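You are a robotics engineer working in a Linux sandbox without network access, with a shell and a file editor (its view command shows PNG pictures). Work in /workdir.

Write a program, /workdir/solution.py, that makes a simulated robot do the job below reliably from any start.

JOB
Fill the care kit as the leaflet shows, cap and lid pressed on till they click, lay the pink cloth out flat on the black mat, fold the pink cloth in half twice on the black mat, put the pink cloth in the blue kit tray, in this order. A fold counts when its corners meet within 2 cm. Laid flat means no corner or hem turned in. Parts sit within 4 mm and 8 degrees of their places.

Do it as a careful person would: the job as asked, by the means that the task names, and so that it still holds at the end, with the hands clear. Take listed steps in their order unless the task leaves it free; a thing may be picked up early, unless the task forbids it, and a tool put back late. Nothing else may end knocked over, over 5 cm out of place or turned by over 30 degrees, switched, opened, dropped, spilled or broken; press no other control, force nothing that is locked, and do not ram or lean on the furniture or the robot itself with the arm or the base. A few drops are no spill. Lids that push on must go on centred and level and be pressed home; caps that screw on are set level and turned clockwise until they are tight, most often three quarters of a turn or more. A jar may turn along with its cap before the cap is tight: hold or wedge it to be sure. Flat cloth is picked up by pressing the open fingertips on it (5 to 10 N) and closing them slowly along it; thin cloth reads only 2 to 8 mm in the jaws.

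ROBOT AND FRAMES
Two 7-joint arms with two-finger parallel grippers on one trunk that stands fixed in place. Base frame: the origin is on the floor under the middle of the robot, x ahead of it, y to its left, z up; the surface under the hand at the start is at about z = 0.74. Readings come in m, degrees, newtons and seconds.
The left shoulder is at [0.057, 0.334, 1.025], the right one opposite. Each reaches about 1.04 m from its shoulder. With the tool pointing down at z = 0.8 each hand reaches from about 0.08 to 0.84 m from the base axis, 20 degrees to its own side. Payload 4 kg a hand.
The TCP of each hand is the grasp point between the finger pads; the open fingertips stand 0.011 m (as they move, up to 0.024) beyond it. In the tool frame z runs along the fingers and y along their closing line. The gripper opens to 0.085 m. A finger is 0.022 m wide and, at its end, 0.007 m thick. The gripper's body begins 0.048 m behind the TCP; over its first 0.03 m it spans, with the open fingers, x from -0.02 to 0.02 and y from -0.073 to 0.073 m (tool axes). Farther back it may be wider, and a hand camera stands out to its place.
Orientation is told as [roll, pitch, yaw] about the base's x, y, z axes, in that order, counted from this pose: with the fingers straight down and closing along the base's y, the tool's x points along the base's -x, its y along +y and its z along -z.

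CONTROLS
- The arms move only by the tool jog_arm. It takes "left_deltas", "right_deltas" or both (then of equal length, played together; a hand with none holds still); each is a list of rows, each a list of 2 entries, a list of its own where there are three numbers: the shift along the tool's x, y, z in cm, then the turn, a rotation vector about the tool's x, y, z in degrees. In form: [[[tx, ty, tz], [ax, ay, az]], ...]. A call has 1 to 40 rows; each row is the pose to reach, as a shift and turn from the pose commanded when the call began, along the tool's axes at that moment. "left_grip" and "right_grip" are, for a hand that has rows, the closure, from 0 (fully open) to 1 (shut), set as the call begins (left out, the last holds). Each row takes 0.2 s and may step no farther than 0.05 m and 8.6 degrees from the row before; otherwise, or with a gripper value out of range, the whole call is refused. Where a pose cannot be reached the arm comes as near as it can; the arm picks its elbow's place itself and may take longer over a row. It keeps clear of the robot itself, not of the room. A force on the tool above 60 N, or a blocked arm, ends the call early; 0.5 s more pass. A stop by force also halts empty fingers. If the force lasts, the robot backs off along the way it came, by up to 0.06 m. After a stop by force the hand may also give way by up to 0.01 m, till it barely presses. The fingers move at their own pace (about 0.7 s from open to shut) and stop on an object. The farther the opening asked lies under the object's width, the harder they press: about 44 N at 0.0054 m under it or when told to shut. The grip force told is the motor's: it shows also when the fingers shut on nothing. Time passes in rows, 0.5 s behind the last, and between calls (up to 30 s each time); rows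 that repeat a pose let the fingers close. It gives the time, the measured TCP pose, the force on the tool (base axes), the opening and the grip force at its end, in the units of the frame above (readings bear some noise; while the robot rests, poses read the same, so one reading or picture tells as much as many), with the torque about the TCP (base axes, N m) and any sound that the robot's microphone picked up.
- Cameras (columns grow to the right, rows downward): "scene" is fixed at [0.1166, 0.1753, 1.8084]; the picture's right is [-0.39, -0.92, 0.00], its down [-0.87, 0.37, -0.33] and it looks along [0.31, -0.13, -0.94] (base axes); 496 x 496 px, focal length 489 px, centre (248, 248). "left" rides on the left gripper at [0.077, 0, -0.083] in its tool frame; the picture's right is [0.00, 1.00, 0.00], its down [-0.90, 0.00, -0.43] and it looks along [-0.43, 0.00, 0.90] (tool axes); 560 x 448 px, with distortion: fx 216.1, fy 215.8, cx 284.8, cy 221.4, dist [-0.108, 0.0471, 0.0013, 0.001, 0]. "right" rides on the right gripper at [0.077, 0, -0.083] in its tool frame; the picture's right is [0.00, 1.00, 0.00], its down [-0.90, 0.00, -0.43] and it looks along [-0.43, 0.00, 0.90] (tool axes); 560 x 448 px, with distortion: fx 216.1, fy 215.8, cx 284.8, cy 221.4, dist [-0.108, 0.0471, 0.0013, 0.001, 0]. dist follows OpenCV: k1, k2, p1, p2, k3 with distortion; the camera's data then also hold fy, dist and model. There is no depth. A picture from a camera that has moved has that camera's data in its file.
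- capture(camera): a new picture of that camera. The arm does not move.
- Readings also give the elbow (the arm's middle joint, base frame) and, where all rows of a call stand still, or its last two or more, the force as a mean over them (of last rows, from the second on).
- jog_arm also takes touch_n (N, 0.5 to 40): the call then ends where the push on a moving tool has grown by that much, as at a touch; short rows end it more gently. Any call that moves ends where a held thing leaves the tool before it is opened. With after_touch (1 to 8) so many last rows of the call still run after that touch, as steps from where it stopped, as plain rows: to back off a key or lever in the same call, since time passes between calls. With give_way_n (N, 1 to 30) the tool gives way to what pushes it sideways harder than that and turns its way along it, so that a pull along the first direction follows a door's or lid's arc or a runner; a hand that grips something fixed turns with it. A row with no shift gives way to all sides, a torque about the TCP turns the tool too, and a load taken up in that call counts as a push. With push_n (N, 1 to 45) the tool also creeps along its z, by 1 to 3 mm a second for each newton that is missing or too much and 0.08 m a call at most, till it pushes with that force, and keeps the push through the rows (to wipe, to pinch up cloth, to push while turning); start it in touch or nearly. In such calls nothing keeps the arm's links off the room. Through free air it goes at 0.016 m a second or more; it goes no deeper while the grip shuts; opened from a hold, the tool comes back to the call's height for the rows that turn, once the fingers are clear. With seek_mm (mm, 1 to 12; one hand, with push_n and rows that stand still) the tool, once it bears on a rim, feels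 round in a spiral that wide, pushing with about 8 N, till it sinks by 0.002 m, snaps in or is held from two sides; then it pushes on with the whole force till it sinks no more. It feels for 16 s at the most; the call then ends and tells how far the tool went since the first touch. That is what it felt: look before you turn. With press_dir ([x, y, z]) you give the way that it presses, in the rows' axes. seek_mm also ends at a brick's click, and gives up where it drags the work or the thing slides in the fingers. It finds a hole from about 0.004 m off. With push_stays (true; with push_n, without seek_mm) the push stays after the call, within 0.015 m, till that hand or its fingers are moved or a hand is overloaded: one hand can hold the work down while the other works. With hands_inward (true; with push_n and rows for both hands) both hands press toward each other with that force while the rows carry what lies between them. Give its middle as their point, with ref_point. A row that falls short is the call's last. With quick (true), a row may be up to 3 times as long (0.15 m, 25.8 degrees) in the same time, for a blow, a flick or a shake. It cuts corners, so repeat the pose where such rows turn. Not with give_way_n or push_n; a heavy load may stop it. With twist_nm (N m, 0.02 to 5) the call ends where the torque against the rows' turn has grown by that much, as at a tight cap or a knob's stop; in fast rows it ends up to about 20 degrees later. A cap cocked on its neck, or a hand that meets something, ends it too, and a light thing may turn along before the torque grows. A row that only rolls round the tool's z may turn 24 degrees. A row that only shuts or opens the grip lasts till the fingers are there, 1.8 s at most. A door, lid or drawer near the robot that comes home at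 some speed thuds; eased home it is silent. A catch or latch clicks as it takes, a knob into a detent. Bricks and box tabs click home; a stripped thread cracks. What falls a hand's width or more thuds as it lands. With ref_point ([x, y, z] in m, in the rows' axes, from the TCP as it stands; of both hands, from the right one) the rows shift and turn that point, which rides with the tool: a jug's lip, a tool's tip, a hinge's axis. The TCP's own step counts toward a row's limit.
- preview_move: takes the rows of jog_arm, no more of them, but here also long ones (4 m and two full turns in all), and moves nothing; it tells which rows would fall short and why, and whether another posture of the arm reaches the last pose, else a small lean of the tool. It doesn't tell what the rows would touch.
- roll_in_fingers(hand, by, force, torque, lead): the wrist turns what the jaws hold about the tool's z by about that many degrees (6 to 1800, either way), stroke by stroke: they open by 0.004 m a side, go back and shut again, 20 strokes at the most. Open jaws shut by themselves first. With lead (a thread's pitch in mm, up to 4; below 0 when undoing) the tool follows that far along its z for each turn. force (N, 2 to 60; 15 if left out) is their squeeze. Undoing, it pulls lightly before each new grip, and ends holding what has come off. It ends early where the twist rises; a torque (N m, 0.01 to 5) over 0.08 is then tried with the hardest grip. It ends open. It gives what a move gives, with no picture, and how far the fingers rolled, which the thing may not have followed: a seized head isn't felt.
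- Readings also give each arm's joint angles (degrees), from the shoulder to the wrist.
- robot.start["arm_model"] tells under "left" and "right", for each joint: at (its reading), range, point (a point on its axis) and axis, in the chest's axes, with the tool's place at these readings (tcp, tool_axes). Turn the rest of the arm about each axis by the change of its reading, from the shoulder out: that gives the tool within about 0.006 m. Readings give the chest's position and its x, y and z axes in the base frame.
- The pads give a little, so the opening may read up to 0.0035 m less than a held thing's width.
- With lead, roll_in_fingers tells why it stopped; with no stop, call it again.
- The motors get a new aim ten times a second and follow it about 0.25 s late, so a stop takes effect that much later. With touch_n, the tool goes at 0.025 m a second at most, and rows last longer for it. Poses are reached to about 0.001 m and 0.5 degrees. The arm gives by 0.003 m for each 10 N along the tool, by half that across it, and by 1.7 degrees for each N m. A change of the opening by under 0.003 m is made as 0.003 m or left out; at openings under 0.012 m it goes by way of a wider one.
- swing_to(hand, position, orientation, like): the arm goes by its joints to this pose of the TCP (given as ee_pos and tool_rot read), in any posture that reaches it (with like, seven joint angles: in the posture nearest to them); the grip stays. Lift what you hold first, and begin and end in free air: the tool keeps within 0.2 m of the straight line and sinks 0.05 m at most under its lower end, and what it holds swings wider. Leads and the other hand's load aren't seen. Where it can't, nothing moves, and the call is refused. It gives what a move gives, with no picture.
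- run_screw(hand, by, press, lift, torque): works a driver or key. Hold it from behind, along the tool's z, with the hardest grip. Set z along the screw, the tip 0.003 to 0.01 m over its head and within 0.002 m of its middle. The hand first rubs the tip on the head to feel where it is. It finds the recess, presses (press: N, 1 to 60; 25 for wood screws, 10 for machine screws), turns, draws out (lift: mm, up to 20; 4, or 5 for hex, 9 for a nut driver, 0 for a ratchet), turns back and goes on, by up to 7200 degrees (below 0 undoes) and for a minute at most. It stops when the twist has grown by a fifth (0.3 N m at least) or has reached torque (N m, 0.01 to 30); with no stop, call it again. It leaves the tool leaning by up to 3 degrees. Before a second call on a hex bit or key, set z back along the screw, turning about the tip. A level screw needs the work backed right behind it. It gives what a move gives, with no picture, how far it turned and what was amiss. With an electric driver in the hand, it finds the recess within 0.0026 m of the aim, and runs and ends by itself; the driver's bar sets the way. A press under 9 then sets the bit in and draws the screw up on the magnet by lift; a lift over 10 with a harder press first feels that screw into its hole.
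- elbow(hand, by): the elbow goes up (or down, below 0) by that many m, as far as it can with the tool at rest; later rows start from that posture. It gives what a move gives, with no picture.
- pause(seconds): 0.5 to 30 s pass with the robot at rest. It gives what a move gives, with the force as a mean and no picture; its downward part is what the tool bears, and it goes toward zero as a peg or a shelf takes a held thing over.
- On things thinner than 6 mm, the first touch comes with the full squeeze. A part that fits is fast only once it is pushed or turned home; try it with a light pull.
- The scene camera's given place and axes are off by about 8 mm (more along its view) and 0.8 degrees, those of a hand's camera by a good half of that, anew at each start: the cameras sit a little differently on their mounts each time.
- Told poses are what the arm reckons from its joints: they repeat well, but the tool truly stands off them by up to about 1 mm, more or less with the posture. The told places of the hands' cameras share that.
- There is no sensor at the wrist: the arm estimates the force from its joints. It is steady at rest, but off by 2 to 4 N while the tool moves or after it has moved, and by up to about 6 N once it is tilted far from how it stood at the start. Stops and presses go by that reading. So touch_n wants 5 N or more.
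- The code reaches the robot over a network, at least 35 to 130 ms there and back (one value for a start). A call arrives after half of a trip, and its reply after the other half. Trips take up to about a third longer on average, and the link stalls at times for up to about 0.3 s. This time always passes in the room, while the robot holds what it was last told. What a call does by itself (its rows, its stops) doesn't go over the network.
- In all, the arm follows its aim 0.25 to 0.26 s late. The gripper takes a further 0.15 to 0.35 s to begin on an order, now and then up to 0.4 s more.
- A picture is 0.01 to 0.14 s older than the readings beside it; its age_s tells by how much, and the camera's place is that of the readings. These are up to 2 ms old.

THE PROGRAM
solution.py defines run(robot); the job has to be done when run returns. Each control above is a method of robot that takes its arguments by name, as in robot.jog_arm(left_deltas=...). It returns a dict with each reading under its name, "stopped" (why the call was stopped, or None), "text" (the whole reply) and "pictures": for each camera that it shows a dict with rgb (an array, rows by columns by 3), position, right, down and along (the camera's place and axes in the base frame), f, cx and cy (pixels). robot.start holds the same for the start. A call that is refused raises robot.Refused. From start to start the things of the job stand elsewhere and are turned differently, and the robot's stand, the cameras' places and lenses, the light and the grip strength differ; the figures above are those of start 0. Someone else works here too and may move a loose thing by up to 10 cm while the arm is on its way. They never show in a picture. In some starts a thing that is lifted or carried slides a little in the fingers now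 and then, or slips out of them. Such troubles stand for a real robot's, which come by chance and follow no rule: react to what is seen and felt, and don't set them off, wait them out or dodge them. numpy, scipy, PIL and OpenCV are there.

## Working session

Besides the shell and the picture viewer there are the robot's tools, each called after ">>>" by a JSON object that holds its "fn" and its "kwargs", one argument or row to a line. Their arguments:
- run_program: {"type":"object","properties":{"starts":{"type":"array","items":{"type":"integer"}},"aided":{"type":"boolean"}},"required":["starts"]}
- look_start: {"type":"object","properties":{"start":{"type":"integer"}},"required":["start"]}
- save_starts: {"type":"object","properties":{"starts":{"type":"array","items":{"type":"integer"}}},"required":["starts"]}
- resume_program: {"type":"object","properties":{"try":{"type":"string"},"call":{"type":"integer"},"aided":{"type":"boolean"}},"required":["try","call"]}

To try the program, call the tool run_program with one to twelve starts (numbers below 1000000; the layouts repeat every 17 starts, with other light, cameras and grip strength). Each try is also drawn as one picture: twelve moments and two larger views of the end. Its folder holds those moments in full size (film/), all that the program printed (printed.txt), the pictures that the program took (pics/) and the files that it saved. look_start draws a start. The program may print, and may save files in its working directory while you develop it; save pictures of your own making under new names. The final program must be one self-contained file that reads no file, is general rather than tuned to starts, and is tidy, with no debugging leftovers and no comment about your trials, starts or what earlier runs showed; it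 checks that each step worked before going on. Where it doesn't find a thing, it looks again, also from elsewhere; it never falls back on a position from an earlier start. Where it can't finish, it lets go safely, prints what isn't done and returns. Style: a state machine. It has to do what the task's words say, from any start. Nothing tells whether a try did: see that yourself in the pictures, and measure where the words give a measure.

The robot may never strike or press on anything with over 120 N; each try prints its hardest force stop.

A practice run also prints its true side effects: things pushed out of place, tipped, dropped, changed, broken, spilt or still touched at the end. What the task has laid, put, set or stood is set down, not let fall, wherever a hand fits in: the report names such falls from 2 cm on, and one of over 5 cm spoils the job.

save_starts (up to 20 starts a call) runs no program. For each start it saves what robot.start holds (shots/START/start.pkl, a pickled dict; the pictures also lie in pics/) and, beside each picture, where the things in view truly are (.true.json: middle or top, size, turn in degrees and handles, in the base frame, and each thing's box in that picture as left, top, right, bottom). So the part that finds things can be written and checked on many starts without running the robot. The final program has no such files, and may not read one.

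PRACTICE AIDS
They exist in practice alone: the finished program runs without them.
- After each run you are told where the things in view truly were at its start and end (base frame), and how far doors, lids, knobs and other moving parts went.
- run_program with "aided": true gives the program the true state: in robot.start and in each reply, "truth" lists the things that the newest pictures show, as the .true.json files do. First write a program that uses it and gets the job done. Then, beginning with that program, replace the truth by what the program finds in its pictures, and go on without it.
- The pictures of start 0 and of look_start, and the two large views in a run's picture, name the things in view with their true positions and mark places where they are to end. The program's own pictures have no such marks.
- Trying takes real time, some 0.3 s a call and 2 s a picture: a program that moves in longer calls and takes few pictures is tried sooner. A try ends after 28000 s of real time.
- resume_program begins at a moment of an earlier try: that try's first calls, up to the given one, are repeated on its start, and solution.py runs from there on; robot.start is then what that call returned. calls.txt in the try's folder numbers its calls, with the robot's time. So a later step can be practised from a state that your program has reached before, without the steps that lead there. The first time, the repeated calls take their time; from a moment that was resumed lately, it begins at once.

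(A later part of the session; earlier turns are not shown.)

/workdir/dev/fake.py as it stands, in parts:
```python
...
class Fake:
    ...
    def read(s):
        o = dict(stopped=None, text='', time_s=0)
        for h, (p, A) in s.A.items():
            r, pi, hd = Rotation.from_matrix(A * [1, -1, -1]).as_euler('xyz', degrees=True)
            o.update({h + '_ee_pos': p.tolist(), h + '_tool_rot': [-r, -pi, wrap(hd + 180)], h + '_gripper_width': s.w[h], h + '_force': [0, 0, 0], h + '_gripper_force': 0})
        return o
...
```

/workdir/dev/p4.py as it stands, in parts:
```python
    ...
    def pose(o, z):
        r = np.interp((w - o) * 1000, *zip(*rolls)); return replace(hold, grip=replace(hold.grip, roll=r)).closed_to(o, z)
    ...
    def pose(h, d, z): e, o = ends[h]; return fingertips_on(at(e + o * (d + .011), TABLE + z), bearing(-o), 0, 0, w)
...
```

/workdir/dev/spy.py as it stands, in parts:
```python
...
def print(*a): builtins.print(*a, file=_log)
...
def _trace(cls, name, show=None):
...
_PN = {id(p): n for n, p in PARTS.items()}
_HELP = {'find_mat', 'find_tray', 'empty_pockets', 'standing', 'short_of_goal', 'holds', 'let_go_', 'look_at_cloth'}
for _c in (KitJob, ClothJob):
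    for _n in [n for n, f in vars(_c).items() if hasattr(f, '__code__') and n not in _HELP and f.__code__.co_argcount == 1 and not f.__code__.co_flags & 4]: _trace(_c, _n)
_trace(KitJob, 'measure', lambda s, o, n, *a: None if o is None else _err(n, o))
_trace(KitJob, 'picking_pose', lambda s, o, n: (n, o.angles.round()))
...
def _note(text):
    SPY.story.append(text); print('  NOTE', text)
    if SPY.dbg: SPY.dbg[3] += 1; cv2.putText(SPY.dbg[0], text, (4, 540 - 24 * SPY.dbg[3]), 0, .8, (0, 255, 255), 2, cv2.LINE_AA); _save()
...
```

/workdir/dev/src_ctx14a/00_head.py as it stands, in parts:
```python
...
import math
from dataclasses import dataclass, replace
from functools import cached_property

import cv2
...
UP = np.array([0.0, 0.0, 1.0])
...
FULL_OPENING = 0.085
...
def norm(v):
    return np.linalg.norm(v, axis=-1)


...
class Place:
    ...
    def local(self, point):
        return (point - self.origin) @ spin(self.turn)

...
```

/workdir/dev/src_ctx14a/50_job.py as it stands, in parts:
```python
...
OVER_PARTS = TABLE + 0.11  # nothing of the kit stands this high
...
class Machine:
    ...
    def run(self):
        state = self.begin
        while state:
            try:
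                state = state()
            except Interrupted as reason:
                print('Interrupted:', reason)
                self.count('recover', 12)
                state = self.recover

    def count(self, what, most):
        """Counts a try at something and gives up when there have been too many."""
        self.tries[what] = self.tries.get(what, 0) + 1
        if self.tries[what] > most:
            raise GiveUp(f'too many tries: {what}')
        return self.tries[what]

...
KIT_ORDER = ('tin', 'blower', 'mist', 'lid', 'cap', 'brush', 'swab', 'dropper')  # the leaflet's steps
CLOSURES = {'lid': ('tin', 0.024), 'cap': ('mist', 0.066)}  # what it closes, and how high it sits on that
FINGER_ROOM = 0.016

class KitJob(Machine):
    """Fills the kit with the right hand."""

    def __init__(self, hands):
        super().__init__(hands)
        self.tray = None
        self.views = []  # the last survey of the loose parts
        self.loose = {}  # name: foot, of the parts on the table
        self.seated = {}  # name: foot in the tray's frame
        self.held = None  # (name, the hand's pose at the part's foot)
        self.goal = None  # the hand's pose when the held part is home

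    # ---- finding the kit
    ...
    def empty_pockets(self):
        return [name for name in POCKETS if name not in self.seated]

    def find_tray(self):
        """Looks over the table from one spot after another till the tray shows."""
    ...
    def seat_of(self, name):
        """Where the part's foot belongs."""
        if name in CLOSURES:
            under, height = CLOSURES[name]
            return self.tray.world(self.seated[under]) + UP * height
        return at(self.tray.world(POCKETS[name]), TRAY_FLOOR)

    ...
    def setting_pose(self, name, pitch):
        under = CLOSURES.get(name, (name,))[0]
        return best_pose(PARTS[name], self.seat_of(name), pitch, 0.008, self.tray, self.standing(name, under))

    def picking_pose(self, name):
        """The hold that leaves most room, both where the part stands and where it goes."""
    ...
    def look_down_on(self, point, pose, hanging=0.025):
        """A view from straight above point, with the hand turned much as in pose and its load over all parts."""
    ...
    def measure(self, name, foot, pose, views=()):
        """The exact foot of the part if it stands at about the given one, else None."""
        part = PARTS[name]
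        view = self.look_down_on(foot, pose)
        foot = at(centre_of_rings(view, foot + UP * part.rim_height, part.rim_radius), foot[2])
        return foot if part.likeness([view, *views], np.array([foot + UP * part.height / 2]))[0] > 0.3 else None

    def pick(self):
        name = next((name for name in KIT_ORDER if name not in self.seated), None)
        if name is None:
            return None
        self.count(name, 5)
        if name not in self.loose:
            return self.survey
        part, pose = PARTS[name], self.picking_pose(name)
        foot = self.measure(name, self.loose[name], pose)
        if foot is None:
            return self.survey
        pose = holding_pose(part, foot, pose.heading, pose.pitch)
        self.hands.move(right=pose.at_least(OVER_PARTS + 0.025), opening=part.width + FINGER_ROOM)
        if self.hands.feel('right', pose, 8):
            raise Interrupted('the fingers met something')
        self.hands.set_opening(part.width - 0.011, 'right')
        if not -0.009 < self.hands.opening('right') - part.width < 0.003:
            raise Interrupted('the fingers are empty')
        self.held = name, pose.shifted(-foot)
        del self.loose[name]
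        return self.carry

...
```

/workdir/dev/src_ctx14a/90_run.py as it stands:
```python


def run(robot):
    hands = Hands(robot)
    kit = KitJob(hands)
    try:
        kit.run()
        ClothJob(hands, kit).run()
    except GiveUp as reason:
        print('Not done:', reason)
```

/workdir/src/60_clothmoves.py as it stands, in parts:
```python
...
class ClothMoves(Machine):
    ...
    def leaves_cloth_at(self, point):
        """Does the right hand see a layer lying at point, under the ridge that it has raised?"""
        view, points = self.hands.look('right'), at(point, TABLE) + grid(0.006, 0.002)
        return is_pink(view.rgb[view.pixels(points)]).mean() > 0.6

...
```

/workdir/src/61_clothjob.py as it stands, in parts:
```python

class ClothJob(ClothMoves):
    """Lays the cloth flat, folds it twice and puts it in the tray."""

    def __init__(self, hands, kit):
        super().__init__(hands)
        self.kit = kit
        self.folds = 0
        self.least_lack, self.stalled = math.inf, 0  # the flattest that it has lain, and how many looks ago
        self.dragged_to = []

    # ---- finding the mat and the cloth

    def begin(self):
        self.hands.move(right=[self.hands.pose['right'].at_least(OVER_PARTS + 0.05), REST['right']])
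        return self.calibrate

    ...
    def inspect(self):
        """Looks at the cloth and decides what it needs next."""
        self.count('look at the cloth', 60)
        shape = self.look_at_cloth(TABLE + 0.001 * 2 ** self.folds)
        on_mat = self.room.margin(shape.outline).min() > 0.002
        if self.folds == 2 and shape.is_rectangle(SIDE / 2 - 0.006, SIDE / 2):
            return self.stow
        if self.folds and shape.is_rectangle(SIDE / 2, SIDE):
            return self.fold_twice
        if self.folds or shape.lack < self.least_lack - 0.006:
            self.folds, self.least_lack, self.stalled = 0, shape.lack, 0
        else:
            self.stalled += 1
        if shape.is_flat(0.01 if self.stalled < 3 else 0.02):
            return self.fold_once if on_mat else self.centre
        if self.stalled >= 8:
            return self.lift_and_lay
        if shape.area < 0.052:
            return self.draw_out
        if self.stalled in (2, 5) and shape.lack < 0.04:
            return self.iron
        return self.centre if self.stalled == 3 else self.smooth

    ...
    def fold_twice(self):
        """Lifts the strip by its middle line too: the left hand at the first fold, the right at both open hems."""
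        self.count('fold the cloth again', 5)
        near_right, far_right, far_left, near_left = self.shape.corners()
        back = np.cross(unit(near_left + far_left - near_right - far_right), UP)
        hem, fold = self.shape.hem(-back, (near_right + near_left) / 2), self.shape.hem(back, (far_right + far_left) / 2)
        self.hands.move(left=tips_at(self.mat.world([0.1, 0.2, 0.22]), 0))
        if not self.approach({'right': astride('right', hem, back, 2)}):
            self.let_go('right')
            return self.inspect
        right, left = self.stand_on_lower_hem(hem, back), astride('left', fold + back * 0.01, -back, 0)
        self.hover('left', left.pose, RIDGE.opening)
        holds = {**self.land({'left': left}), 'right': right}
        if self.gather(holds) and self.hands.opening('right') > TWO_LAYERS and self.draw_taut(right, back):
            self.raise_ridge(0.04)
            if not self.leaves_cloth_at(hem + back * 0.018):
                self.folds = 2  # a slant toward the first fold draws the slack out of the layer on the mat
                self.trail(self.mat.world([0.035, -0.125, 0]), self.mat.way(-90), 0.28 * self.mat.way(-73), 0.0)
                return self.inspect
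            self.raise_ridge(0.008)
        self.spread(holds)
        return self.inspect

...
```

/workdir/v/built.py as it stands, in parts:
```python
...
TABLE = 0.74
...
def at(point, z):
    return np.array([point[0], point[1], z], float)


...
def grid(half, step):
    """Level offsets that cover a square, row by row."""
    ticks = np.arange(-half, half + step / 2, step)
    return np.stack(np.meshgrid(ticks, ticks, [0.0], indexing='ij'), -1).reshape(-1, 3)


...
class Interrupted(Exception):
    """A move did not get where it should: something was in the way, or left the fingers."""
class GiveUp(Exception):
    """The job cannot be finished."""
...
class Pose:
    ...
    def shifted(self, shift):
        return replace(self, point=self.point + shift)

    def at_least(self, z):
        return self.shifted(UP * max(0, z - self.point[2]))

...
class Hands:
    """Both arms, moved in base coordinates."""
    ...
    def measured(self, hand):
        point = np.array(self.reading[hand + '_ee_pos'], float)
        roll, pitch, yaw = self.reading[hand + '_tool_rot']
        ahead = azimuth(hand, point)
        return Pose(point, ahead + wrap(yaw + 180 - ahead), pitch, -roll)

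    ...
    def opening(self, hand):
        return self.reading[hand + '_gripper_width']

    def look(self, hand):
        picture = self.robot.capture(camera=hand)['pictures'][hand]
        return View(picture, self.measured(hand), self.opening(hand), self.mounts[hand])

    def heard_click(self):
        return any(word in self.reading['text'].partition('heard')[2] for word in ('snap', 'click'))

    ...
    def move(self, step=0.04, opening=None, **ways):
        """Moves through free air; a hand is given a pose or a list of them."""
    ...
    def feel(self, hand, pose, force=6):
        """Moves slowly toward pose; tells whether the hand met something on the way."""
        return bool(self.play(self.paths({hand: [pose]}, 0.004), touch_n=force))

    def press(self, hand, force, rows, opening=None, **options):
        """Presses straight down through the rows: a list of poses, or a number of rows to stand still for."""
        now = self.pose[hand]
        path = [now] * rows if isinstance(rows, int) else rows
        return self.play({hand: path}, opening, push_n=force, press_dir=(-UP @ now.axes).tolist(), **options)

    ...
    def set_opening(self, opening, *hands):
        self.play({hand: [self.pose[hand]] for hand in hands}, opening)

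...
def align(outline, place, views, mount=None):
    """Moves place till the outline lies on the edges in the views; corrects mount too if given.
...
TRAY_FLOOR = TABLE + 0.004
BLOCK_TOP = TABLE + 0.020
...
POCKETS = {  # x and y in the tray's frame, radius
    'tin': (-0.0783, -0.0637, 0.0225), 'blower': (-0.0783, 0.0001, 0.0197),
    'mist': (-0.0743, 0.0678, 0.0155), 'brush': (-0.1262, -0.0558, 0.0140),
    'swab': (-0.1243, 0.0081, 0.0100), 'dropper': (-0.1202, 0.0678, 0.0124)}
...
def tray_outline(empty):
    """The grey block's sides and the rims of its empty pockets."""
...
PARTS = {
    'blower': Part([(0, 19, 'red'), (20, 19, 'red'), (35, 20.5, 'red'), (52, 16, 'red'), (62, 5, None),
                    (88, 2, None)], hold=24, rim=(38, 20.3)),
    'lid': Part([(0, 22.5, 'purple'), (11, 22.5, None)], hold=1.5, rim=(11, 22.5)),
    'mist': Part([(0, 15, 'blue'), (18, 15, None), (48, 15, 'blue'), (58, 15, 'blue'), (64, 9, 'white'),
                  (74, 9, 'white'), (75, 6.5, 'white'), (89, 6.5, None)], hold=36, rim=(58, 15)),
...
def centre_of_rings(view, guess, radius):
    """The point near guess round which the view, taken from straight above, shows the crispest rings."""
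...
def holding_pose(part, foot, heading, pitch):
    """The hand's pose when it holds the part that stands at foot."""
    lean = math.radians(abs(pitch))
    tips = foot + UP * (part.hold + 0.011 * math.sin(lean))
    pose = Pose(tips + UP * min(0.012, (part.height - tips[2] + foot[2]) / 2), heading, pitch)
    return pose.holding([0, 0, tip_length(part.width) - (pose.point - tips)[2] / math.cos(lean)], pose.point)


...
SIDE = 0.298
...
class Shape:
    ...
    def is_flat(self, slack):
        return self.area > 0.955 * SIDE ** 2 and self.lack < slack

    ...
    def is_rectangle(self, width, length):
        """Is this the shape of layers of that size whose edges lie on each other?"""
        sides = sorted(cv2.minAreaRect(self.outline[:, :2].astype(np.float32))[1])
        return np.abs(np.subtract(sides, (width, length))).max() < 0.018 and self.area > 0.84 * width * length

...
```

View /workdir/v/m.png

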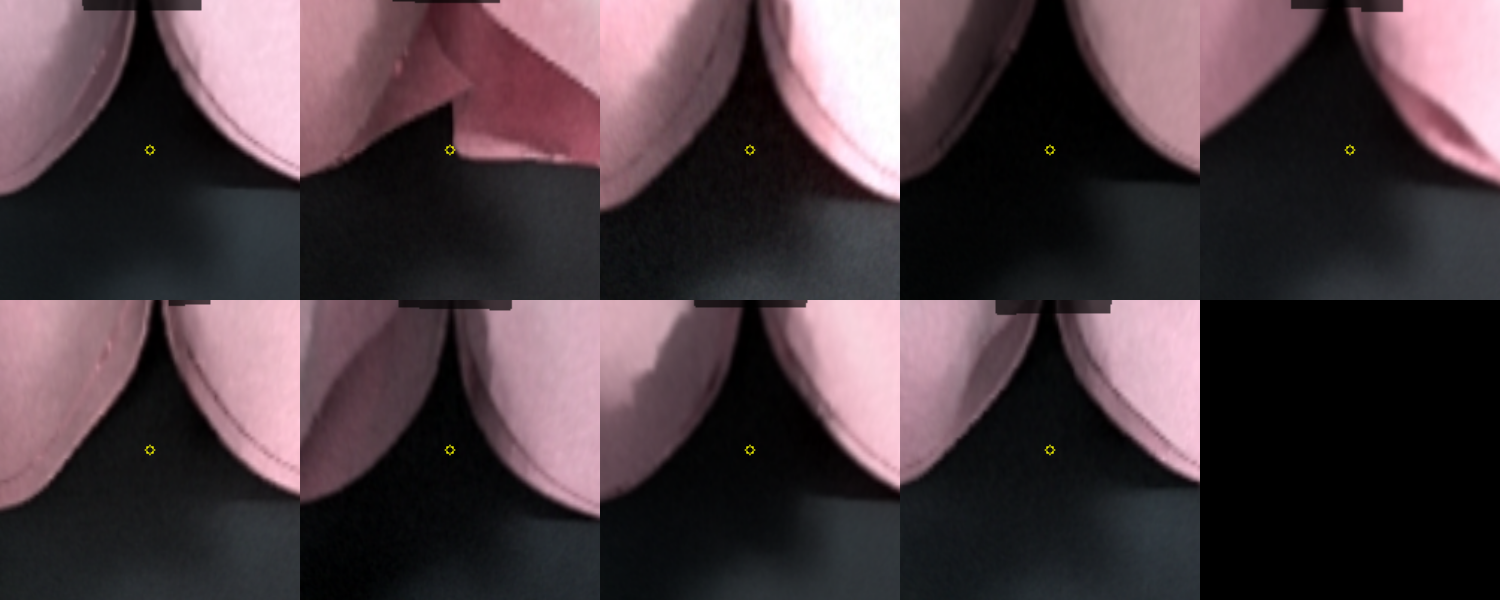

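```bash
cd /workdir && python3 - <<'EOF'
p='/workdir/src/61_clothjob.py'; s=open(p).read()
s=s.replace("self.leaves_cloth_at(hem + back * 0.018)","self.leaves_cloth_at(self.hands.pose['right'].tip + back * 0.02)")
open(p,'w').write(s)
p='/workdir/src/60_clothmoves.py'; s=open(p).read()
s=s.replace("at(point, TABLE) + grid(0.006, 0.002)","at(point, TABLE) + grid(0.004, 0.002)")
open(p,'w').write(s)
EOF
cat src/30_kitsee.py; ls runs | grep -E "^03[0-3]"; grep -h "inhand" runs/032*/log.txt | awk '{print $2}' | sort | uniq -c
```

```text
# ---------------------------------------------------------------------------- the kit

TRAY_FLOOR = TABLE + 0.004
BLOCK_TOP = TABLE + 0.020
TRAY_RIM = TABLE + 0.024
TRAY_HALF = np.array([0.1475, 0.1])
COMPARTMENT = np.array([0.0475, 0.0, 0.0])  # its middle, in the tray's frame
POCKETS = {  # x and y in the tray's frame, radius
    'tin': (-0.0783, -0.0637, 0.0225), 'blower': (-0.0783, 0.0001, 0.0197),
    'mist': (-0.0743, 0.0678, 0.0155), 'brush': (-0.1262, -0.0558, 0.0140),
    'swab': (-0.1243, 0.0081, 0.0100), 'dropper': (-0.1202, 0.0678, 0.0124)}
GREY_SHADE = np.array([1.0, 0.0, -0.65])  # high on the grey block, low on all that borders on it


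def tray_outline(empty):
    """The grey block's sides and the rims of its empty pockets."""
    points, normals = rectangle((-0.1475, -0.1), (-0.0525, 0.1), BLOCK_TOP - TABLE)
    points, normals = [points], [-normals]
    for x, y, radius in (POCKETS[name] for name in empty):
        points.append([x, y, BLOCK_TOP - TABLE] + radius * ring(36))
        normals.append(ring(36))
    return Outline(np.vstack(points), np.vstack(normals), GREY_SHADE)


def spot_tray(view):
    """A rough place of the tray: a big blue square with the grey block beside it."""
    blue = spot_rectangle(view, 'tray', TRAY_RIM - 0.004, 0.02)
    if blue is None:
        return None
    middle, _, turn = blue
    places = [Place(at(middle, TABLE) - COMPARTMENT[0] * towards(a), wrap(a)) for a in turn + np.arange(4) * 90]
    block = [-0.1, 0, BLOCK_TOP - TABLE] + grid(0.04, 0.01) * [1, 2, 0]
    return max(places, key=lambda place: view.colour_at(place.world(block), 'grey').mean()
               - view.colour_at(place.world(block), 'dark').mean())


class Part:
    """A round part. profile lists (height, radius, colour up to the next entry), in mm from its foot."""

    SLANTS = 36  # pictures of it are kept for this many slants of the line of sight

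    def __init__(self, profile, hold, rim):
        self.hold = hold / 1000  # the fingertips' height over the foot
        self.rim_height, self.rim_radius = np.array(rim) / 1000  # its outline from straight above
        self.heights, self.radii = np.array([entry[:2] for entry in profile]).T / 1000
        self.bands = np.array([COLOURS.index(entry[2]) if entry[2] else -1 for entry in profile])
        self.height, self.radius = self.heights[-1], self.radii.max()
        self.width = 2 * np.interp(self.hold + np.arange(0, 0.03, 0.001), self.heights, self.radii, right=0).max()
        self.pixels, self.colours, self.weights = (
            np.array(column) for column in zip(*(self.draw(math.pi * k / self.SLANTS) for k in range(self.SLANTS + 1))))

    def draw(self, slant):
        """The part seen from this slant: each pixel's place (sideways, up, toward the eye), colour and weight.
        Weights are positive on the part and negative around it."""
        tall, wide = math.hypot(self.height / 2, self.radius) + 0.007, self.radius + 0.007
        side, up, depth = np.meshgrid(np.arange(-wide, wide, 0.0025), np.arange(-tall, tall, 0.0025),
                                      np.arange(0.06, -0.06, -0.0005))
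        z = self.height / 2 + up * math.sin(slant) + depth * math.cos(slant)
        out = np.hypot(side, depth * math.sin(slant) - up * math.cos(slant))
        solid = out < np.interp(z, self.heights, self.radii, left=-1, right=-1)
        z, depth = (np.take_along_axis(a, solid.argmax(-1)[..., None], -1)[..., 0] for a in (z, depth))
        colours = np.where(solid.any(-1), self.bands[np.searchsorted(self.heights, z) - 1], -1)
        gap, nearest = distance_transform_edt(colours < 0, return_indices=True)
        colours, depth = colours[tuple(nearest)], depth[tuple(nearest)]
        weights = np.zeros(gap.shape)
        for colour in set(self.bands) - {-1}:
            on, around = (colours == colour) & (gap == 0), (colours == colour) & (gap < 2.5) & ~solid.any(-1)
            weights += math.sqrt(on.sum()) * (on / max(on.sum(), 1) - 0.9 * around / max(around.sum(), 1))
        pixels = np.stack([side[..., 0], up[..., 0], depth], -1).reshape(-1, 3)
        return pixels, colours.ravel(), weights.ravel() / max(weights[weights > 0].sum(), 1e-9)

    def likeness(self, views, middles, axis=UP):
        """For each of the middles: do the views show the part's colours there, and not around it?"""
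        total, seen = np.zeros(len(middles)), np.zeros(len(middles))
        for view in views:
            sight = unit(view.origin - middles)
            side = unit(np.cross(axis, sight) + 1e-9)
            slant = np.rint(np.arccos(np.clip(sight @ axis, -1, 1)) / math.pi * self.SLANTS).astype(int)
            points = middles[:, None] + self.pixels[slant] @ np.stack([side, np.cross(sight, side), sight], 1)
            weights = self.weights[slant]
            whole = (np.abs(weights) * view.shows(points)).sum(1) > 0.9 * np.abs(weights).sum(1)
            total += whole * (weights * view.colour_at(points, self.colours[slant])).sum(1)
            seen += whole
        return total / np.maximum(seen, 1)

    def sharpen(self, views, middles, axis=UP):
        """The likeliest of the middles, made more exact, and its likeness."""
        for finer in (grid(0.004, 0.002), grid(0.0014, 0.0007), np.zeros((1, 3))):
            likeness = self.likeness(views, middles, axis)
            middles = middles[likeness.argmax()] + finer
        return middles[0], likeness.max()

    def spot(self, views, feet):
        """Where among the feet the part most likely stands, with bare table round it, and its likeness there."""
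        hint, seen = np.zeros(len(feet)), np.zeros(len(feet))
        for view, k in itertools.product(views, np.flatnonzero(self.bands >= 0)):
            band = feet + UP * self.heights[k:k + 2].mean()
            hint += view.colour_at(band, self.bands[k]) * view.shows(band) * (1 if self.bands[k] > DARK else 0.3)
            seen += view.shows(band)
        hint /= np.maximum(seen, 1)
        likely = hint >= hint.max() / 4
        feet, hint = feet[likely], hint[likely]
        round_it = feet[:, None] + ring(12) * (self.radius + 0.006)
        bare = np.max([view.colour_at(round_it, 'table') * view.shows(round_it) for view in views], 0).mean(1)
        best = (hint * ramp(bare, 0.3, 0.7)).argsort()[-250:]
        middle, likeness = self.sharpen(views, feet[best[bare[best] >= min(0.5, bare[best].max())]] + UP * self.height / 2)
        return middle - UP * self.height / 2, likeness


DARK = COLOURS.index('dark')
PARTS = {
    'blower': Part([(0, 19, 'red'), (20, 19, 'red'), (35, 20.5, 'red'), (52, 16, 'red'), (62, 5, None),
                    (88, 2, None)], hold=24, rim=(38, 20.3)),
    'lid': Part([(0, 22.5, 'purple'), (11, 22.5, None)], hold=1.5, rim=(11, 22.5)),
    'mist': Part([(0, 15, 'blue'), (18, 15, None), (48, 15, 'blue'), (58, 15, 'blue'), (64, 9, 'white'),
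                  (74, 9, 'white'), (75, 6.5, 'white'), (89, 6.5, None)], hold=36, rim=(58, 15)),
    'tin': Part([(0, 22, None), (23, 22, None), (24, 20, 'white'), (30, 20, None)], hold=17.5, rim=(30, 20)),
    'brush': Part([(0, 13.5, 'yellow'), (35, 13.5, 'yellow'), (36, 11, 'dark'), (53, 14, 'dark'),
                   (60, 12, None)], hold=20, rim=(54, 14)),
    'swab': Part([(0, 9.5, 'green'), (20, 9.5, None), (44, 9.5, 'green'), (56, 9.5, 'white'),
                  (66, 9.5, None)], hold=36, rim=(66, 9.5)),
    'dropper': Part([(0, 12, 'brown'), (12, 12, None), (34, 12, 'brown'), (40, 12, 'brown'), (46, 7.5, 'dark'),
                     (56, 7.5, 'dark'), (57, 4.5, 'dark'), (68, 4.5, None)], hold=22, rim=(40, 12)),
    'cap': Part([(0, 11.5, 'brown'), (27, 11, 'orange'), (28, 11, None)], hold=8, rim=(28, 11))}


def centre_of_rings(view, guess, radius):
    """The point near guess round which the view, taken from straight above, shows the crispest rings."""
    offsets = np.arange(radius - 0.004, radius + 0.0025, 0.0004)[:, None, None] * ring(40)
    for steps in (grid(0.004, 0.0008), grid(0.0008, 0.0002), grid(0.0002, 0.00005)):
        centres = guess + steps
        rings = np.stack([view.sample(view.rgb[..., k], centres[:, None, None] + offsets) for k in range(3)], -1)
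        slope = np.diff(np.sqrt(rings + 5), axis=1)
        slope /= np.sqrt(np.sqrt((slope ** 2).sum((1, 3), keepdims=True)) + 0.3)
        guess = centres[(slope.mean(2) ** 2).sum((1, 2)).argmax()]
    return guess


def clearance(points, tray, standing):
    """How far the points stay from the tray and from the standing parts, a list of (part, foot)."""
    local = tray.local(points)
    beside = (np.abs(local[:, :2]) - TRAY_HALF).max(1)
    above = points[:, 2] - np.where(local[:, 0] > -0.056, TRAY_RIM, BLOCK_TOP)
    gaps = [np.maximum(beside, above * 8).min()]
    for part, foot in standing:
        offset = points - foot
        widest = np.maximum.accumulate(part.radii[::-1])[::-1]
        beside = norm(offset[:, :2]) - np.interp(offset[:, 2], part.heights, widest)
        gaps.append(np.maximum(beside, offset[:, 2] - part.height).min())
    return min(gaps)


def unseen_share(points, tray, views):
    """The share of the points where something unknown may stand: no view has seen the table or the tray
    through them. Toward the table's near edge the views see the floor instead, so those do not count."""
    free = [(view.colour_at(points, 'table') + view.colour_at(points, 'tray') > 0.4) & view.shows(points)
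            for view in views]
    return 1 - (np.any(free, 0) | (points[:, 0] < tray.origin[0])).mean()


def holding_pose(part, foot, heading, pitch):
    """The hand's pose when it holds the part that stands at foot."""
    lean = math.radians(abs(pitch))
    tips = foot + UP * (part.hold + 0.011 * math.sin(lean))
    pose = Pose(tips + UP * min(0.012, (part.height - tips[2] + foot[2]) / 2), heading, pitch)
    return pose.holding([0, 0, tip_length(part.width) - (pose.point - tips)[2] / math.cos(lean)], pose.point)


def best_pose(part, foot, pitch, spare, tray, standing, views=()):
    """(cost, pose): the hold at foot that leaves most room, with the fingers opened by spare."""
    body, ahead = np.vstack(hand_pieces(part.width + spare)), azimuth('right', foot)
    options = [(math.inf, None)]
    for heading in ahead + np.arange(-125, 126, 10):
        pose = holding_pose(part, foot, heading, pitch)
        if reachable('right', pose) and reachable('right', pose.shifted(UP * 0.12)):
            points = pose.point + body @ pose.axes.T
            room = clearance(points, tray, standing)
            cost = 3 * ramp(room, 0.012, 0) + 3000 * max(0.001 - room, 0) + abs(heading - ahead) / 300
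            options.append((cost + (10 * unseen_share(points, tray, views) if views else 0), pose))
    return min(options, key=lambda option: option[0])
030_start0
030_start1
030_start12
030_start13
030_start2
030_start3
030_start4
030_start5
030_start6
030_start9
031_start0
032_start10
032_start11
032_start12
032_start3
032_start4
032_start5
032_start6
032_start9
033_start4
     29 blower
     24 brush
     31 cap
     12 dropper
     28 lid
     25 mist
     16 swab
     32 tin
```

```bash
cd /workdir && d=$(ls -d runs/032* | head -1); grep -n "STATE" $d/log.txt | sed -n 1,8p; awk '/STATE pick/{n++} n==4||n==5' $d/log.txt | cut -c1-330
```

```text
1:STATE get_ready t=0.0 wall=0
5:STATE calibrate t=18.8 wall=22
6:STATE find_tray t=18.8 wall=22
19:STATE survey t=35.3 wall=52
36:STATE pick t=45.8 wall=72
48:STATE carry t=59.7 wall=91
56:STATE insert t=63.6 wall=98
59:STATE let_go t=66.4 wall=103
STATE pick t=118.9 wall=190
    picking_pose ('lid', array([-14.,   0.,   0.]))
  #67 t=122.0 {} r [383.5, -446.2, 876.0] [0.3, -0.2, 166.6] F=[-1.8, 0.5, -0.4] w=38.5/0.2 
  #68 capture right
    sharpen ('lid [459.7, -462.3, 745.5] err [0.7, -0.3] z [0.74, 0.751] tilt 0', np.float64(0.92))
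    centre_of_rings ([459.3, -461.7, 751.0], 'moved', [-0.4, 0.6])
    measure lid [459.3, -461.7, 740.0] err [0.3, 0.3] z [0.74, 0.751] tilt 0
  #69 t=123.4 {'right_grip': 0.28} r [460.1, -461.3, 875.9] [0.3, -0.3, 166.7] F=[0.1, 1.1, -1.3] w=61.5/0.0 
  #70 capture right
    sharpen ('lid [458.0, -462.4, 745.5] err [-1.0, -0.4] z [0.74, 0.751] tilt 0', np.float64(0.87))
  #71 t=129.8 {'touch_n': 8} r [459.6, -461.7, 764.1] [0.3, -0.2, 166.7] F=[-0.1, 0.6, 0.3] w=61.5/0.0 
  #72 t=131.2 {'right_grip': 0.6} r [459.7, -461.5, 764.2] [0.0, 0.1, 166.7] F=[-0.1, -0.3, 0.3] w=44.7/30.0 
STATE carry t=131.2 wall=207
  #73 t=134.3 {} r [341.6, -327.5, 874.2] [-0.3, 0.2, -135.7] F=[0.3, 0.4, -2.6] w=44.7/29.8 
      inhand lid [-1.0, -1.0, -18.0] 0
  #74 capture right
    align ([474.3, -209.6], 0.2, [], np.float64(0.98))
    centre_of_rings ([396.3, -273.7, 774.0], 'moved', [0.0, -0.0])
  #75 t=136.2 {} r [396.4, -273.2, 817.6] [0.0, 0.1, -135.4] F=[-0.1, -0.6, 1.3] w=44.7/29.5 
      inhand lid [-0.0, 0.0, -19.0] 0
STATE press_on t=136.2 wall=217
  #76 t=138.6 {'touch_n': 6} r [397.0, -273.6, 792.2] [0.0, 0.1, -135.5] F=[0.1, 1.3, -1.6] w=44.7/29.8 heard: snap stopped in row 8 (right hand): the force on the tool changed by as much as was asked; the commanded pose now lies on the row's line, as far along as the tool got
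      inhand lid [0.0, -0.0, -18.0] 0
STATE let_go t=138.6 wall=221
  #77 t=139.8 {'right_grip': 0.38} r [397.1, -273.6, 793.5] [0.0, 0.1, -135.5] F=[-0.2, 1.1, -1.3] w=54.0/0.1 
      inhand lid [-0.0, -0.0, -19.0] 0
  #78 t=141.2 {} r [396.6, -273.4, 885.7] [0.0, 0.2, -135.5] F=[0.9, 0.7, -2.2] w=54.0/0.0 
  #79 capture right
    sharpen ('lid [396.3, -274.3, 773.5] err [-0.7, -0.3] z [0.768, 0.779] tilt 0', np.float64(0.95))
  #80 t=142.7 {} r [341.3, -327.7, 875.6] [0.0, 0.2, -135.5] F=[0.8, 1.1, -1.2] w=54.0/0.0 
  #81 capture right
    sharpen ('lid [396.3, -272.9, 773.5] err [-0.7, 1.1] z [0.768, 0.779] tilt 0', np.float64(0.9))
    centre_of_rings ([397.0, -273.3, 779.0], 'moved', [0.8, -0.4])
    measure lid [397.0, -273.3, 768.0] err [0.0, 0.7] z [0.768, 0.779] tilt 0
STATE pick t=142.7 wall=227
STATE survey t=142.7 wall=227
  #82 t=145.4 {} r [369.8, -309.5, 977.2] [0.0, 7.9, -179.9] F=[-0.6, 0.8, -2.3] w=54.0/0.1 
  #83 capture right
  #84 t=147.5 {} r [560.6, -329.3, 977.5] [0.1, 7.9, -179.8] F=[0.2, 1.5, -0.9] w=54.0/0.0 
  #85 capture right
  #86 t=150.0 {} r [559.0, -549.3, 978.2] [0.1, 7.9, -179.8] F=[0.6, 0.6, -1.0] w=54.0/0.0 
  #87 capture right
  #88 t=152.2 {} r [369.1, -548.9, 978.0] [0.1, 8.0, -179.8] F=[-1.7, 0.3, -0.8] w=54.0/0.1 
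  #89 capture right
    sharpen ('cap [425.6, -390.3, 754.0] err [-0.4, 1.7] z [0.74, 0.767] tilt 0', np.float64(0.39))
    sharpen ('brush [394.3, -519.6, 770.0] err [0.3, -0.6] z [0.74, 0.8] tilt 0', np.float64(0.71))
    sharpen ('swab [517.6, -360.9, 773.0] err [-1.4, 0.1] z [0.74, 0.806] tilt 0', np.float64(0.73))
    sharpen ('dropper [440.3, -345.0, 774.0] err [0.3, -1.0] z [0.74, 0.808] tilt 0', np.float64(0.64))
```

```bash
cd /workdir && cat runs/*/log.txt runs/*/printed.txt 2>/dev/null | grep -oE "(stopped|heard|Interrupted)[^;]{0,90}" | sed -E 's/[0-9]+(\.[0-9]+)?/N/g' | sort | uniq -c | sort -rn | head -30; grep -l "inhand" runs/*/log.txt | wc -l; python3 - <<'EOF'
import glob,numpy as np,collections
for f in sorted(glob.glob('/workdir/runs/*/log.txt')):
    D=collections.defaultdict(list)
    for l in open(f):
        if 'inhand' in l:
            p=l.split(); D[p[1]].append(eval(l[l.index('['):l.index(']')+1])+[float(p[-1])])
    o=[f'{k}:{np.ptp(np.array(v)[:,2]):.0f}/{max(x[3] for x in v):.0f}' for k,v in D.items() if np.ptp(np.array(v)[:,2])>2.5 or max(x[3] for x in v)>3]
    if D: print(f.split('/')[-2],len(D),o)
EOF
```

```text
    223 stopped in row N (left hand): the force on the tool changed by as much as was asked
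     70 stopped in row N (right hand): the force on the tool changed by as much as was asked
     69 Interrupted: the hand fell short
     25 stopped in row N (left hand): the held thing left the tool
     16 stopped in row N (right hand): the held thing left the tool
     12 heard: snap
      6 Interrupted: stopped in row N (left hand): the held thing left the tool
      6 Interrupted(stopped)
      4 stopped in row N (right hand): it sank and bears again, or is held from two sides
      4 heard: snap stopped in row N (right hand): the force on the tool changed by as much as was aske
      2 stopped in row N (right hand): the force on the tool passed its limit at N N (the readings are f
      2 stopped in row N (left hand): the force on the tool c
      2 stopped in row N (left hand): the force on the tool 
      2 Interrupted: stopped in row N (right hand): the force on the tool passed its limit at N N (the readi
      1 stopped', 'text', 'time_s', 'left_ee_pos', 'left_tool_rot', 'left_force', 'left_moment', 'left_gr
      1 stopped in row N (right hand): the force on the tool 
      1 Interrupted: stopped in row N (right hand): the held thing left the tool
9
031_start0 4 []
032_start10 8 []
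032_start11 1 []
032_start12 6 ['brush:4/0']
032_start3 2 []
032_start4 7 ['cap:21/0', 'brush:2/4']
032_start5 8 []
032_start6 6 []
032_start9 8 ['lid:4/0']
```

```bash
cd /workdir && python3 - <<'EOF'
p='/workdir/src/50_job.py'; s=open(p).read()
s=s.replace('''            except Interrupted as reason:
                print('Interrupted:', reason)
''','''            except (Interrupted, self.hands.robot.Refused) as reason:
                print('Interrupted:', reason)
''')
s=s.replace('''class KitJob(Machine):
''','''class Held(NamedTuple):
    name: str
    pose: Pose  # the hand's, where it took the part
    hanging: float  # how far the part's foot hangs under the grasp point


class KitJob(Machine):
''')
s=s.replace('''        self.held = None  # (name, the hand's pose at the part's foot)
        self.goal = None  # the hand's pose when the held part is home
''','''        self.clicked = set()
        self.held = None
        self.goal = None  # the hand's pose when the held part is home

    def undone(self):
        return [f'put the {name} in its place' for name in self.missing()]

    def missing(self):
        return [name for name in KIT_ORDER if name not in self.seated]
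''')
old=s[s.index('    def pick(self):'):]
new='''    def grips(self, name):
        return -0.009 < self.hands.opening('right') - PARTS[name].width < 0.003

    def pick(self):
        if not self.missing():
            return None
        name = self.missing()[0]
        self.count(f'put the {name} in its place', 6)
        if name not in self.loose:  # it may have got there all the same
            self.find_tray()
            return self.check
        part, pose = PARTS[name], self.picking_pose(name)
        foot = self.measure(name, self.loose[name], pose)
        if foot is None:
            return self.survey
        pose = holding_pose(part, foot, pose.heading, pose.pitch)
        self.hands.move(right=pose.at_least(OVER_PARTS + 0.025), opening=part.width + FINGER_ROOM)
        if self.hands.feel('right', pose, 8):
            raise Interrupted('the fingers met something')
        self.hands.set_opening(part.width - 0.011, 'right')
        if not self.grips(name):
            raise Interrupted('the fingers are empty')
        self.held = Held(name, pose, pose.point[2] - foot[2])
        del self.loose[name]
        return self.carry

    def carry(self):
        name, taken, hanging = self.held
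        self.count(f'carry the {name}', 6)
        pose = self.setting_pose(name, taken.pitch)[1]
        if pose is None:
            return self.recover
        view = self.look_down_on(self.seat_of(name), pose, hanging)
        tray, _, share = align(tray_outline(self.empty_pockets()), self.tray, [view])
        if share < 0.35:
            self.find_tray()
            return self.carry
        self.tray = tray
        seat = self.seat_of(name)
        if name in CLOSURES:
            under = PARTS[CLOSURES[name][0]]
            rim = centre_of_rings(view, at(seat, TRAY_FLOOR + under.rim_height), under.rim_radius)
            entry = TRAY_FLOOR + under.height
        else:
            rim = centre_of_rings(view, at(seat, BLOCK_TOP), POCKETS[name][2])
            entry = BLOCK_TOP
        self.goal = holding_pose(PARTS[name], at(rim, seat[2]), pose.heading, taken.pitch)
        self.hands.move(right=[self.goal.at_least(OVER_PARTS + hanging), self.goal.shifted(UP * (entry - seat[2] + 0.02))])
        if not self.grips(name):
            raise Interrupted(f'the {name} has slipped out')
        self.hands.feel('right', self.goal.shifted(-UP * 0.004))
        return self.press_on if name in CLOSURES else self.insert

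    def short_of_goal(self):
        return self.hands.measured('right').point[2] - self.goal.point[2]

    def insert(self):
        if self.short_of_goal() > 0.003:
            self.hands.press('right', 12, 3, seek_mm=4)
        return self.let_go if self.short_of_goal() < 0.012 else self.recover

    def press_on(self):
        for force, search in ((20, {}), (30, {}), (25, {'seek_mm': 3})):
            if not self.hands.heard_click():
                self.hands.press('right', force, 6, **search)
        if not self.hands.heard_click():
            return self.recover
        self.clicked.add(self.held.name)
        return self.let_go

    def let_go(self):
        self.hands.set_opening(PARTS[self.held.name].width + 0.008, 'right')
        self.held = None
        self.hands.move(right=self.hands.pose['right'].at_least(OVER_PARTS + 0.035))
        return self.check

    def check(self):
        """Does the part sit in its place? A cap or lid that lies there without having clicked is taken again."""
        name = self.missing()[0]
        seat = self.seat_of(name)
        foot = self.measure(name, seat, self.hands.pose['right'], [self.hands.look('right')])
        if foot is None or norm(foot - seat) > 0.003:
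            return self.survey
        if name in CLOSURES and name not in self.clicked:
            self.loose[name] = foot + UP * 0.002
        else:
            self.seated[name] = self.tray.local(seat)
        return self.pick

    def recover(self):
        """Sets a part that is still held back where it stood, lets go and lifts the hand clear."""
        if self.held and self.grips(self.held.name):
            _, taken, hanging = self.held
            self.hands.move(right=[pose.at_least(OVER_PARTS + hanging) for pose in (self.hands.pose['right'], taken)])
            self.hands.feel('right', taken.shifted(-UP * 0.004))
        self.held = None
        self.hands.set_opening(min(FULL_OPENING, self.hands.opening('right') + 0.015), 'right')
        self.hands.move(right=self.hands.pose['right'].at_least(OVER_PARTS + 0.035))
        return self.survey
'''
s=s.replace(old,new)
open(p,'w').write(s)

p='/workdir/src/00_head.py'; s=open(p).read()
s=s.replace("from dataclasses import dataclass, replace\nfrom functools import cached_property\n","from contextlib import suppress\nfrom dataclasses import dataclass, replace\nfrom functools import cached_property\nfrom typing import NamedTuple\n")
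open(p,'w').write(s)

open('/workdir/src/90_run.py','w').write('''

def run(robot):
    hands = Hands(robot)
    kit = KitJob(hands)
    cloth = ClothJob(hands, kit)
    for job in (kit, cloth):
        try:
            job.run()
        except GiveUp as reason:
            with suppress(Interrupted, robot.Refused):
                job.recover()
            print(f'Gave up, as {reason}. Not done:', '; '.join(kit.undone() + cloth.undone()))
            return
''')
p='/workdir/src/61_clothjob.py'; s=open(p).read()
s=s.replace('''        self.dragged_to = []

''','''        self.dragged_to = []
        self.steps_done = 0

    def undone(self):
        return CLOTH_STEPS[self.steps_done:]

''',1)
s=s.replace('''

class ClothJob(ClothMoves):''','''

CLOTH_STEPS = ['lay the cloth flat', 'fold it in half', 'fold it in half again', 'put it in the tray']


class ClothJob(ClothMoves):''')
s=s.replace('''SIDE / 2):
            return self.stow
        if self.folds and shape.is_rectangle(SIDE / 2, SIDE):
            return self.fold_twice
''','''SIDE / 2):
            self.steps_done = 3
            return self.stow
        if self.folds and shape.is_rectangle(SIDE / 2, SIDE):
            self.steps_done = 2
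            return self.fold_twice
        self.steps_done = 0
''')
s=s.replace('''        if shape.is_flat(0.01 if self.stalled < 3 else 0.02):
            return self.fold_once''','''        if shape.is_flat(0.011 if self.stalled < 3 else 0.02):
            self.steps_done = int(on_mat)
            return self.fold_once''')
open(p,'w').write(s)
p='/workdir/src/50_job.py'; s=open(p).read()
s=s.replace("raise GiveUp(f'too many tries: {what}')","raise GiveUp(f'it took too many tries to {what}')")
open(p,'w').write(s)
p='/workdir/dev/spy.py'; s=open(p).read()
s=s.replace("'holds', 'let_go_', 'look_at_cloth'}","'holds', 'let_go_', 'look_at_cloth', 'undone', 'missing'}")
s=s.replace("_trace(KitJob, 'measure',","for _n in ('recover', 'survey'): _trace(KitJob, _n, lambda s, o, _n=_n: SPY.story.append(_n[:3]))\n_trace(KitJob, 'check', lambda s, o: SPY.story.append(('' if o == s.pick else '!') + 'k'))\n_trace(ClothMoves, 'leaves_cloth_at', lambda s, o, p: o and _note('DROPPED'))\n_trace(KitJob, 'measure',")
open(p,'w').write(s)
EOF
cat > dev/e37.py <<'EOF'
CAP = 620
_inspect0 = ClothJob.inspect
def _inspect(self):
    global CAP
    folds = self.folds
    if folds: CAP = 900
    state = _inspect0(self)
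    if folds and not self.folds: _note('REJECTED'); return None
    return state
ClothJob.inspect = _inspect
EOF
grep -n VAR src/*.py; dev/mk.sh dev/e37.py; cat /tmp/t2.py; cat dev/fake.py | head -50
```

```text
exec(open('/workdir/dev/fake.py').read())
VAR = dict(w=.015, inside=-.003, pitch=-2)
def hem_shift(*a): return 0.
KitJob.find_tray = lambda s: None
for shut in (.0035, .002):
  job = job_at(.582, .28, True); job.hands.robot.shut = shut
  job.shape = rect(job.mat.origin, SIDE, SIDE); job.smooth(); job.fold_once()
  job.shape = rect(job.mat.world([-.04, -.03, 0]), SIDE / 2, SIDE); job.fold_twice()
  job.shape = rect(job.mat.world([.01, -.05, 0]), SIDE / 2, SIDE / 2); job.stow(); print('ok')
"""Dry run of the cloth moves on a robot that just follows."""
exec(open('/workdir/dev/off.py').read())
class Fake:
    class Refused(Exception): pass
    def __init__(s, quiet=False):
        s.P = {'left': REST['left'], 'right': REST['right']}; s.A = {h: (p.point, p.axes) for h, p in s.P.items()}; s.w = dict(left=.085, right=.085); s.start = s.read(); s.quiet = quiet; s.shut = .0035
        s.pic = pickle.load(open(sorted(glob.glob('/workdir/runs/079_start9/cap_*.pkl'))[-1], 'rb'))[0]
    def read(s):
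        o = dict(stopped=None, text='', time_s=0)
        for h, (p, A) in s.A.items():
            r, pi, hd = Rotation.from_matrix(A * [1, -1, -1]).as_euler('xyz', degrees=True)
            o.update({h + '_ee_pos': p.tolist(), h + '_tool_rot': [-r, -pi, wrap(hd + 180)], h + '_gripper_width': s.w[h], h + '_force': [0, 0, 0], h + '_gripper_force': 0})
        return o
    def jog_arm(s, **k):
        t = []
        for h in s.A:
            if h + '_deltas' in k:
                p0, A0 = p, A = s.A[h]; assert 1 <= len(k[h + '_deltas']) <= 40
                for sh, rot in k[h + '_deltas']:
                    q, B = p0 + A0 @ sh / 100, A0 @ Rotation.from_rotvec(rot, degrees=True).as_matrix()
                    assert norm(q - p) <= .05 and Rotation.from_matrix(A.T @ B).magnitude() <= math.radians(8.6), 'row too long'
                    p, A = q, B
                s.A[h] = p, A
                if h + '_grip' in k: s.w[h] = max(s.shut, .085 * (1 - k[h + '_grip']))
                r, pi, hd = Rotation.from_matrix(A * [1, -1, -1]).as_euler('xyz', degrees=True)
                t.append(f"{h[0]} n{len(k[h + '_deltas'])} tip{np.rint((p + A[:, 2] * tip_length(s.w[h]) - UP * TABLE) * 1000).astype(int).tolist()} {round(hd)},{round(-pi)},{round(r)} w{s.w[h] * 1000:.0f}")
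        if not s.quiet: print('  ', ' | '.join(t), {a: b for a, b in k.items() if a in ('touch_n', 'push_n')} or '')
        return s.read()
    def swing_to(s, hand, position, orientation, like):
        p = Pose(np.array(position), orientation[2] + 180, orientation[1], -orientation[0]); s.A[hand] = p.point, p.axes; return s.read()
    def capture(s, camera): return dict(pictures={camera: s.pic})
    def pause(s, seconds): return s.read()
def rect(mid, w, l, turn=0):
    c = np.array([[-w, -l, 0], [w, -l, 0], [w, l, 0], [-w, l, 0], [-w, -l, 0]]) / 2
    return Shape(Place(at(mid, TABLE), turn).world(np.vstack([np.linspace(a, b, int(norm(a - b) * 1000), endpoint=False) for a, b in zip(c, c[1:])])))
def job_at(mx, my, quiet=False):
    hands = Hands(Fake(quiet)); kit = KitJob(hands); kit.tray = Place(np.array([mx - .007, my - .34, TABLE]))
    for n in KIT_ORDER: kit.seated[n] = kit.tray.local(kit.seat_of(n))
    job = ClothJob(hands, kit); job.mat = Place(np.array([mx, my, TABLE])); job.room = Room(job.mat, [], kit)
    job.room.gaps = np.maximum(mx + 0.18 - square(job.mat.origin + grid(0.6, Room.STEP))[..., 0], 0)
    return job
Shape.lies_in = lambda s, v: True
```

```bash
cd /workdir && sed -i 's/^VAR = .*//' /tmp/t2.py && sed -i 's/job.smooth(); job.fold_once()/job.smooth(); job.draw_out(); job.fold_once()/' /tmp/t2.py && python3 /tmp/t2.py && python3 -m pyflakes solution.py 2>/dev/null | head
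```

```text
ok
ok
```

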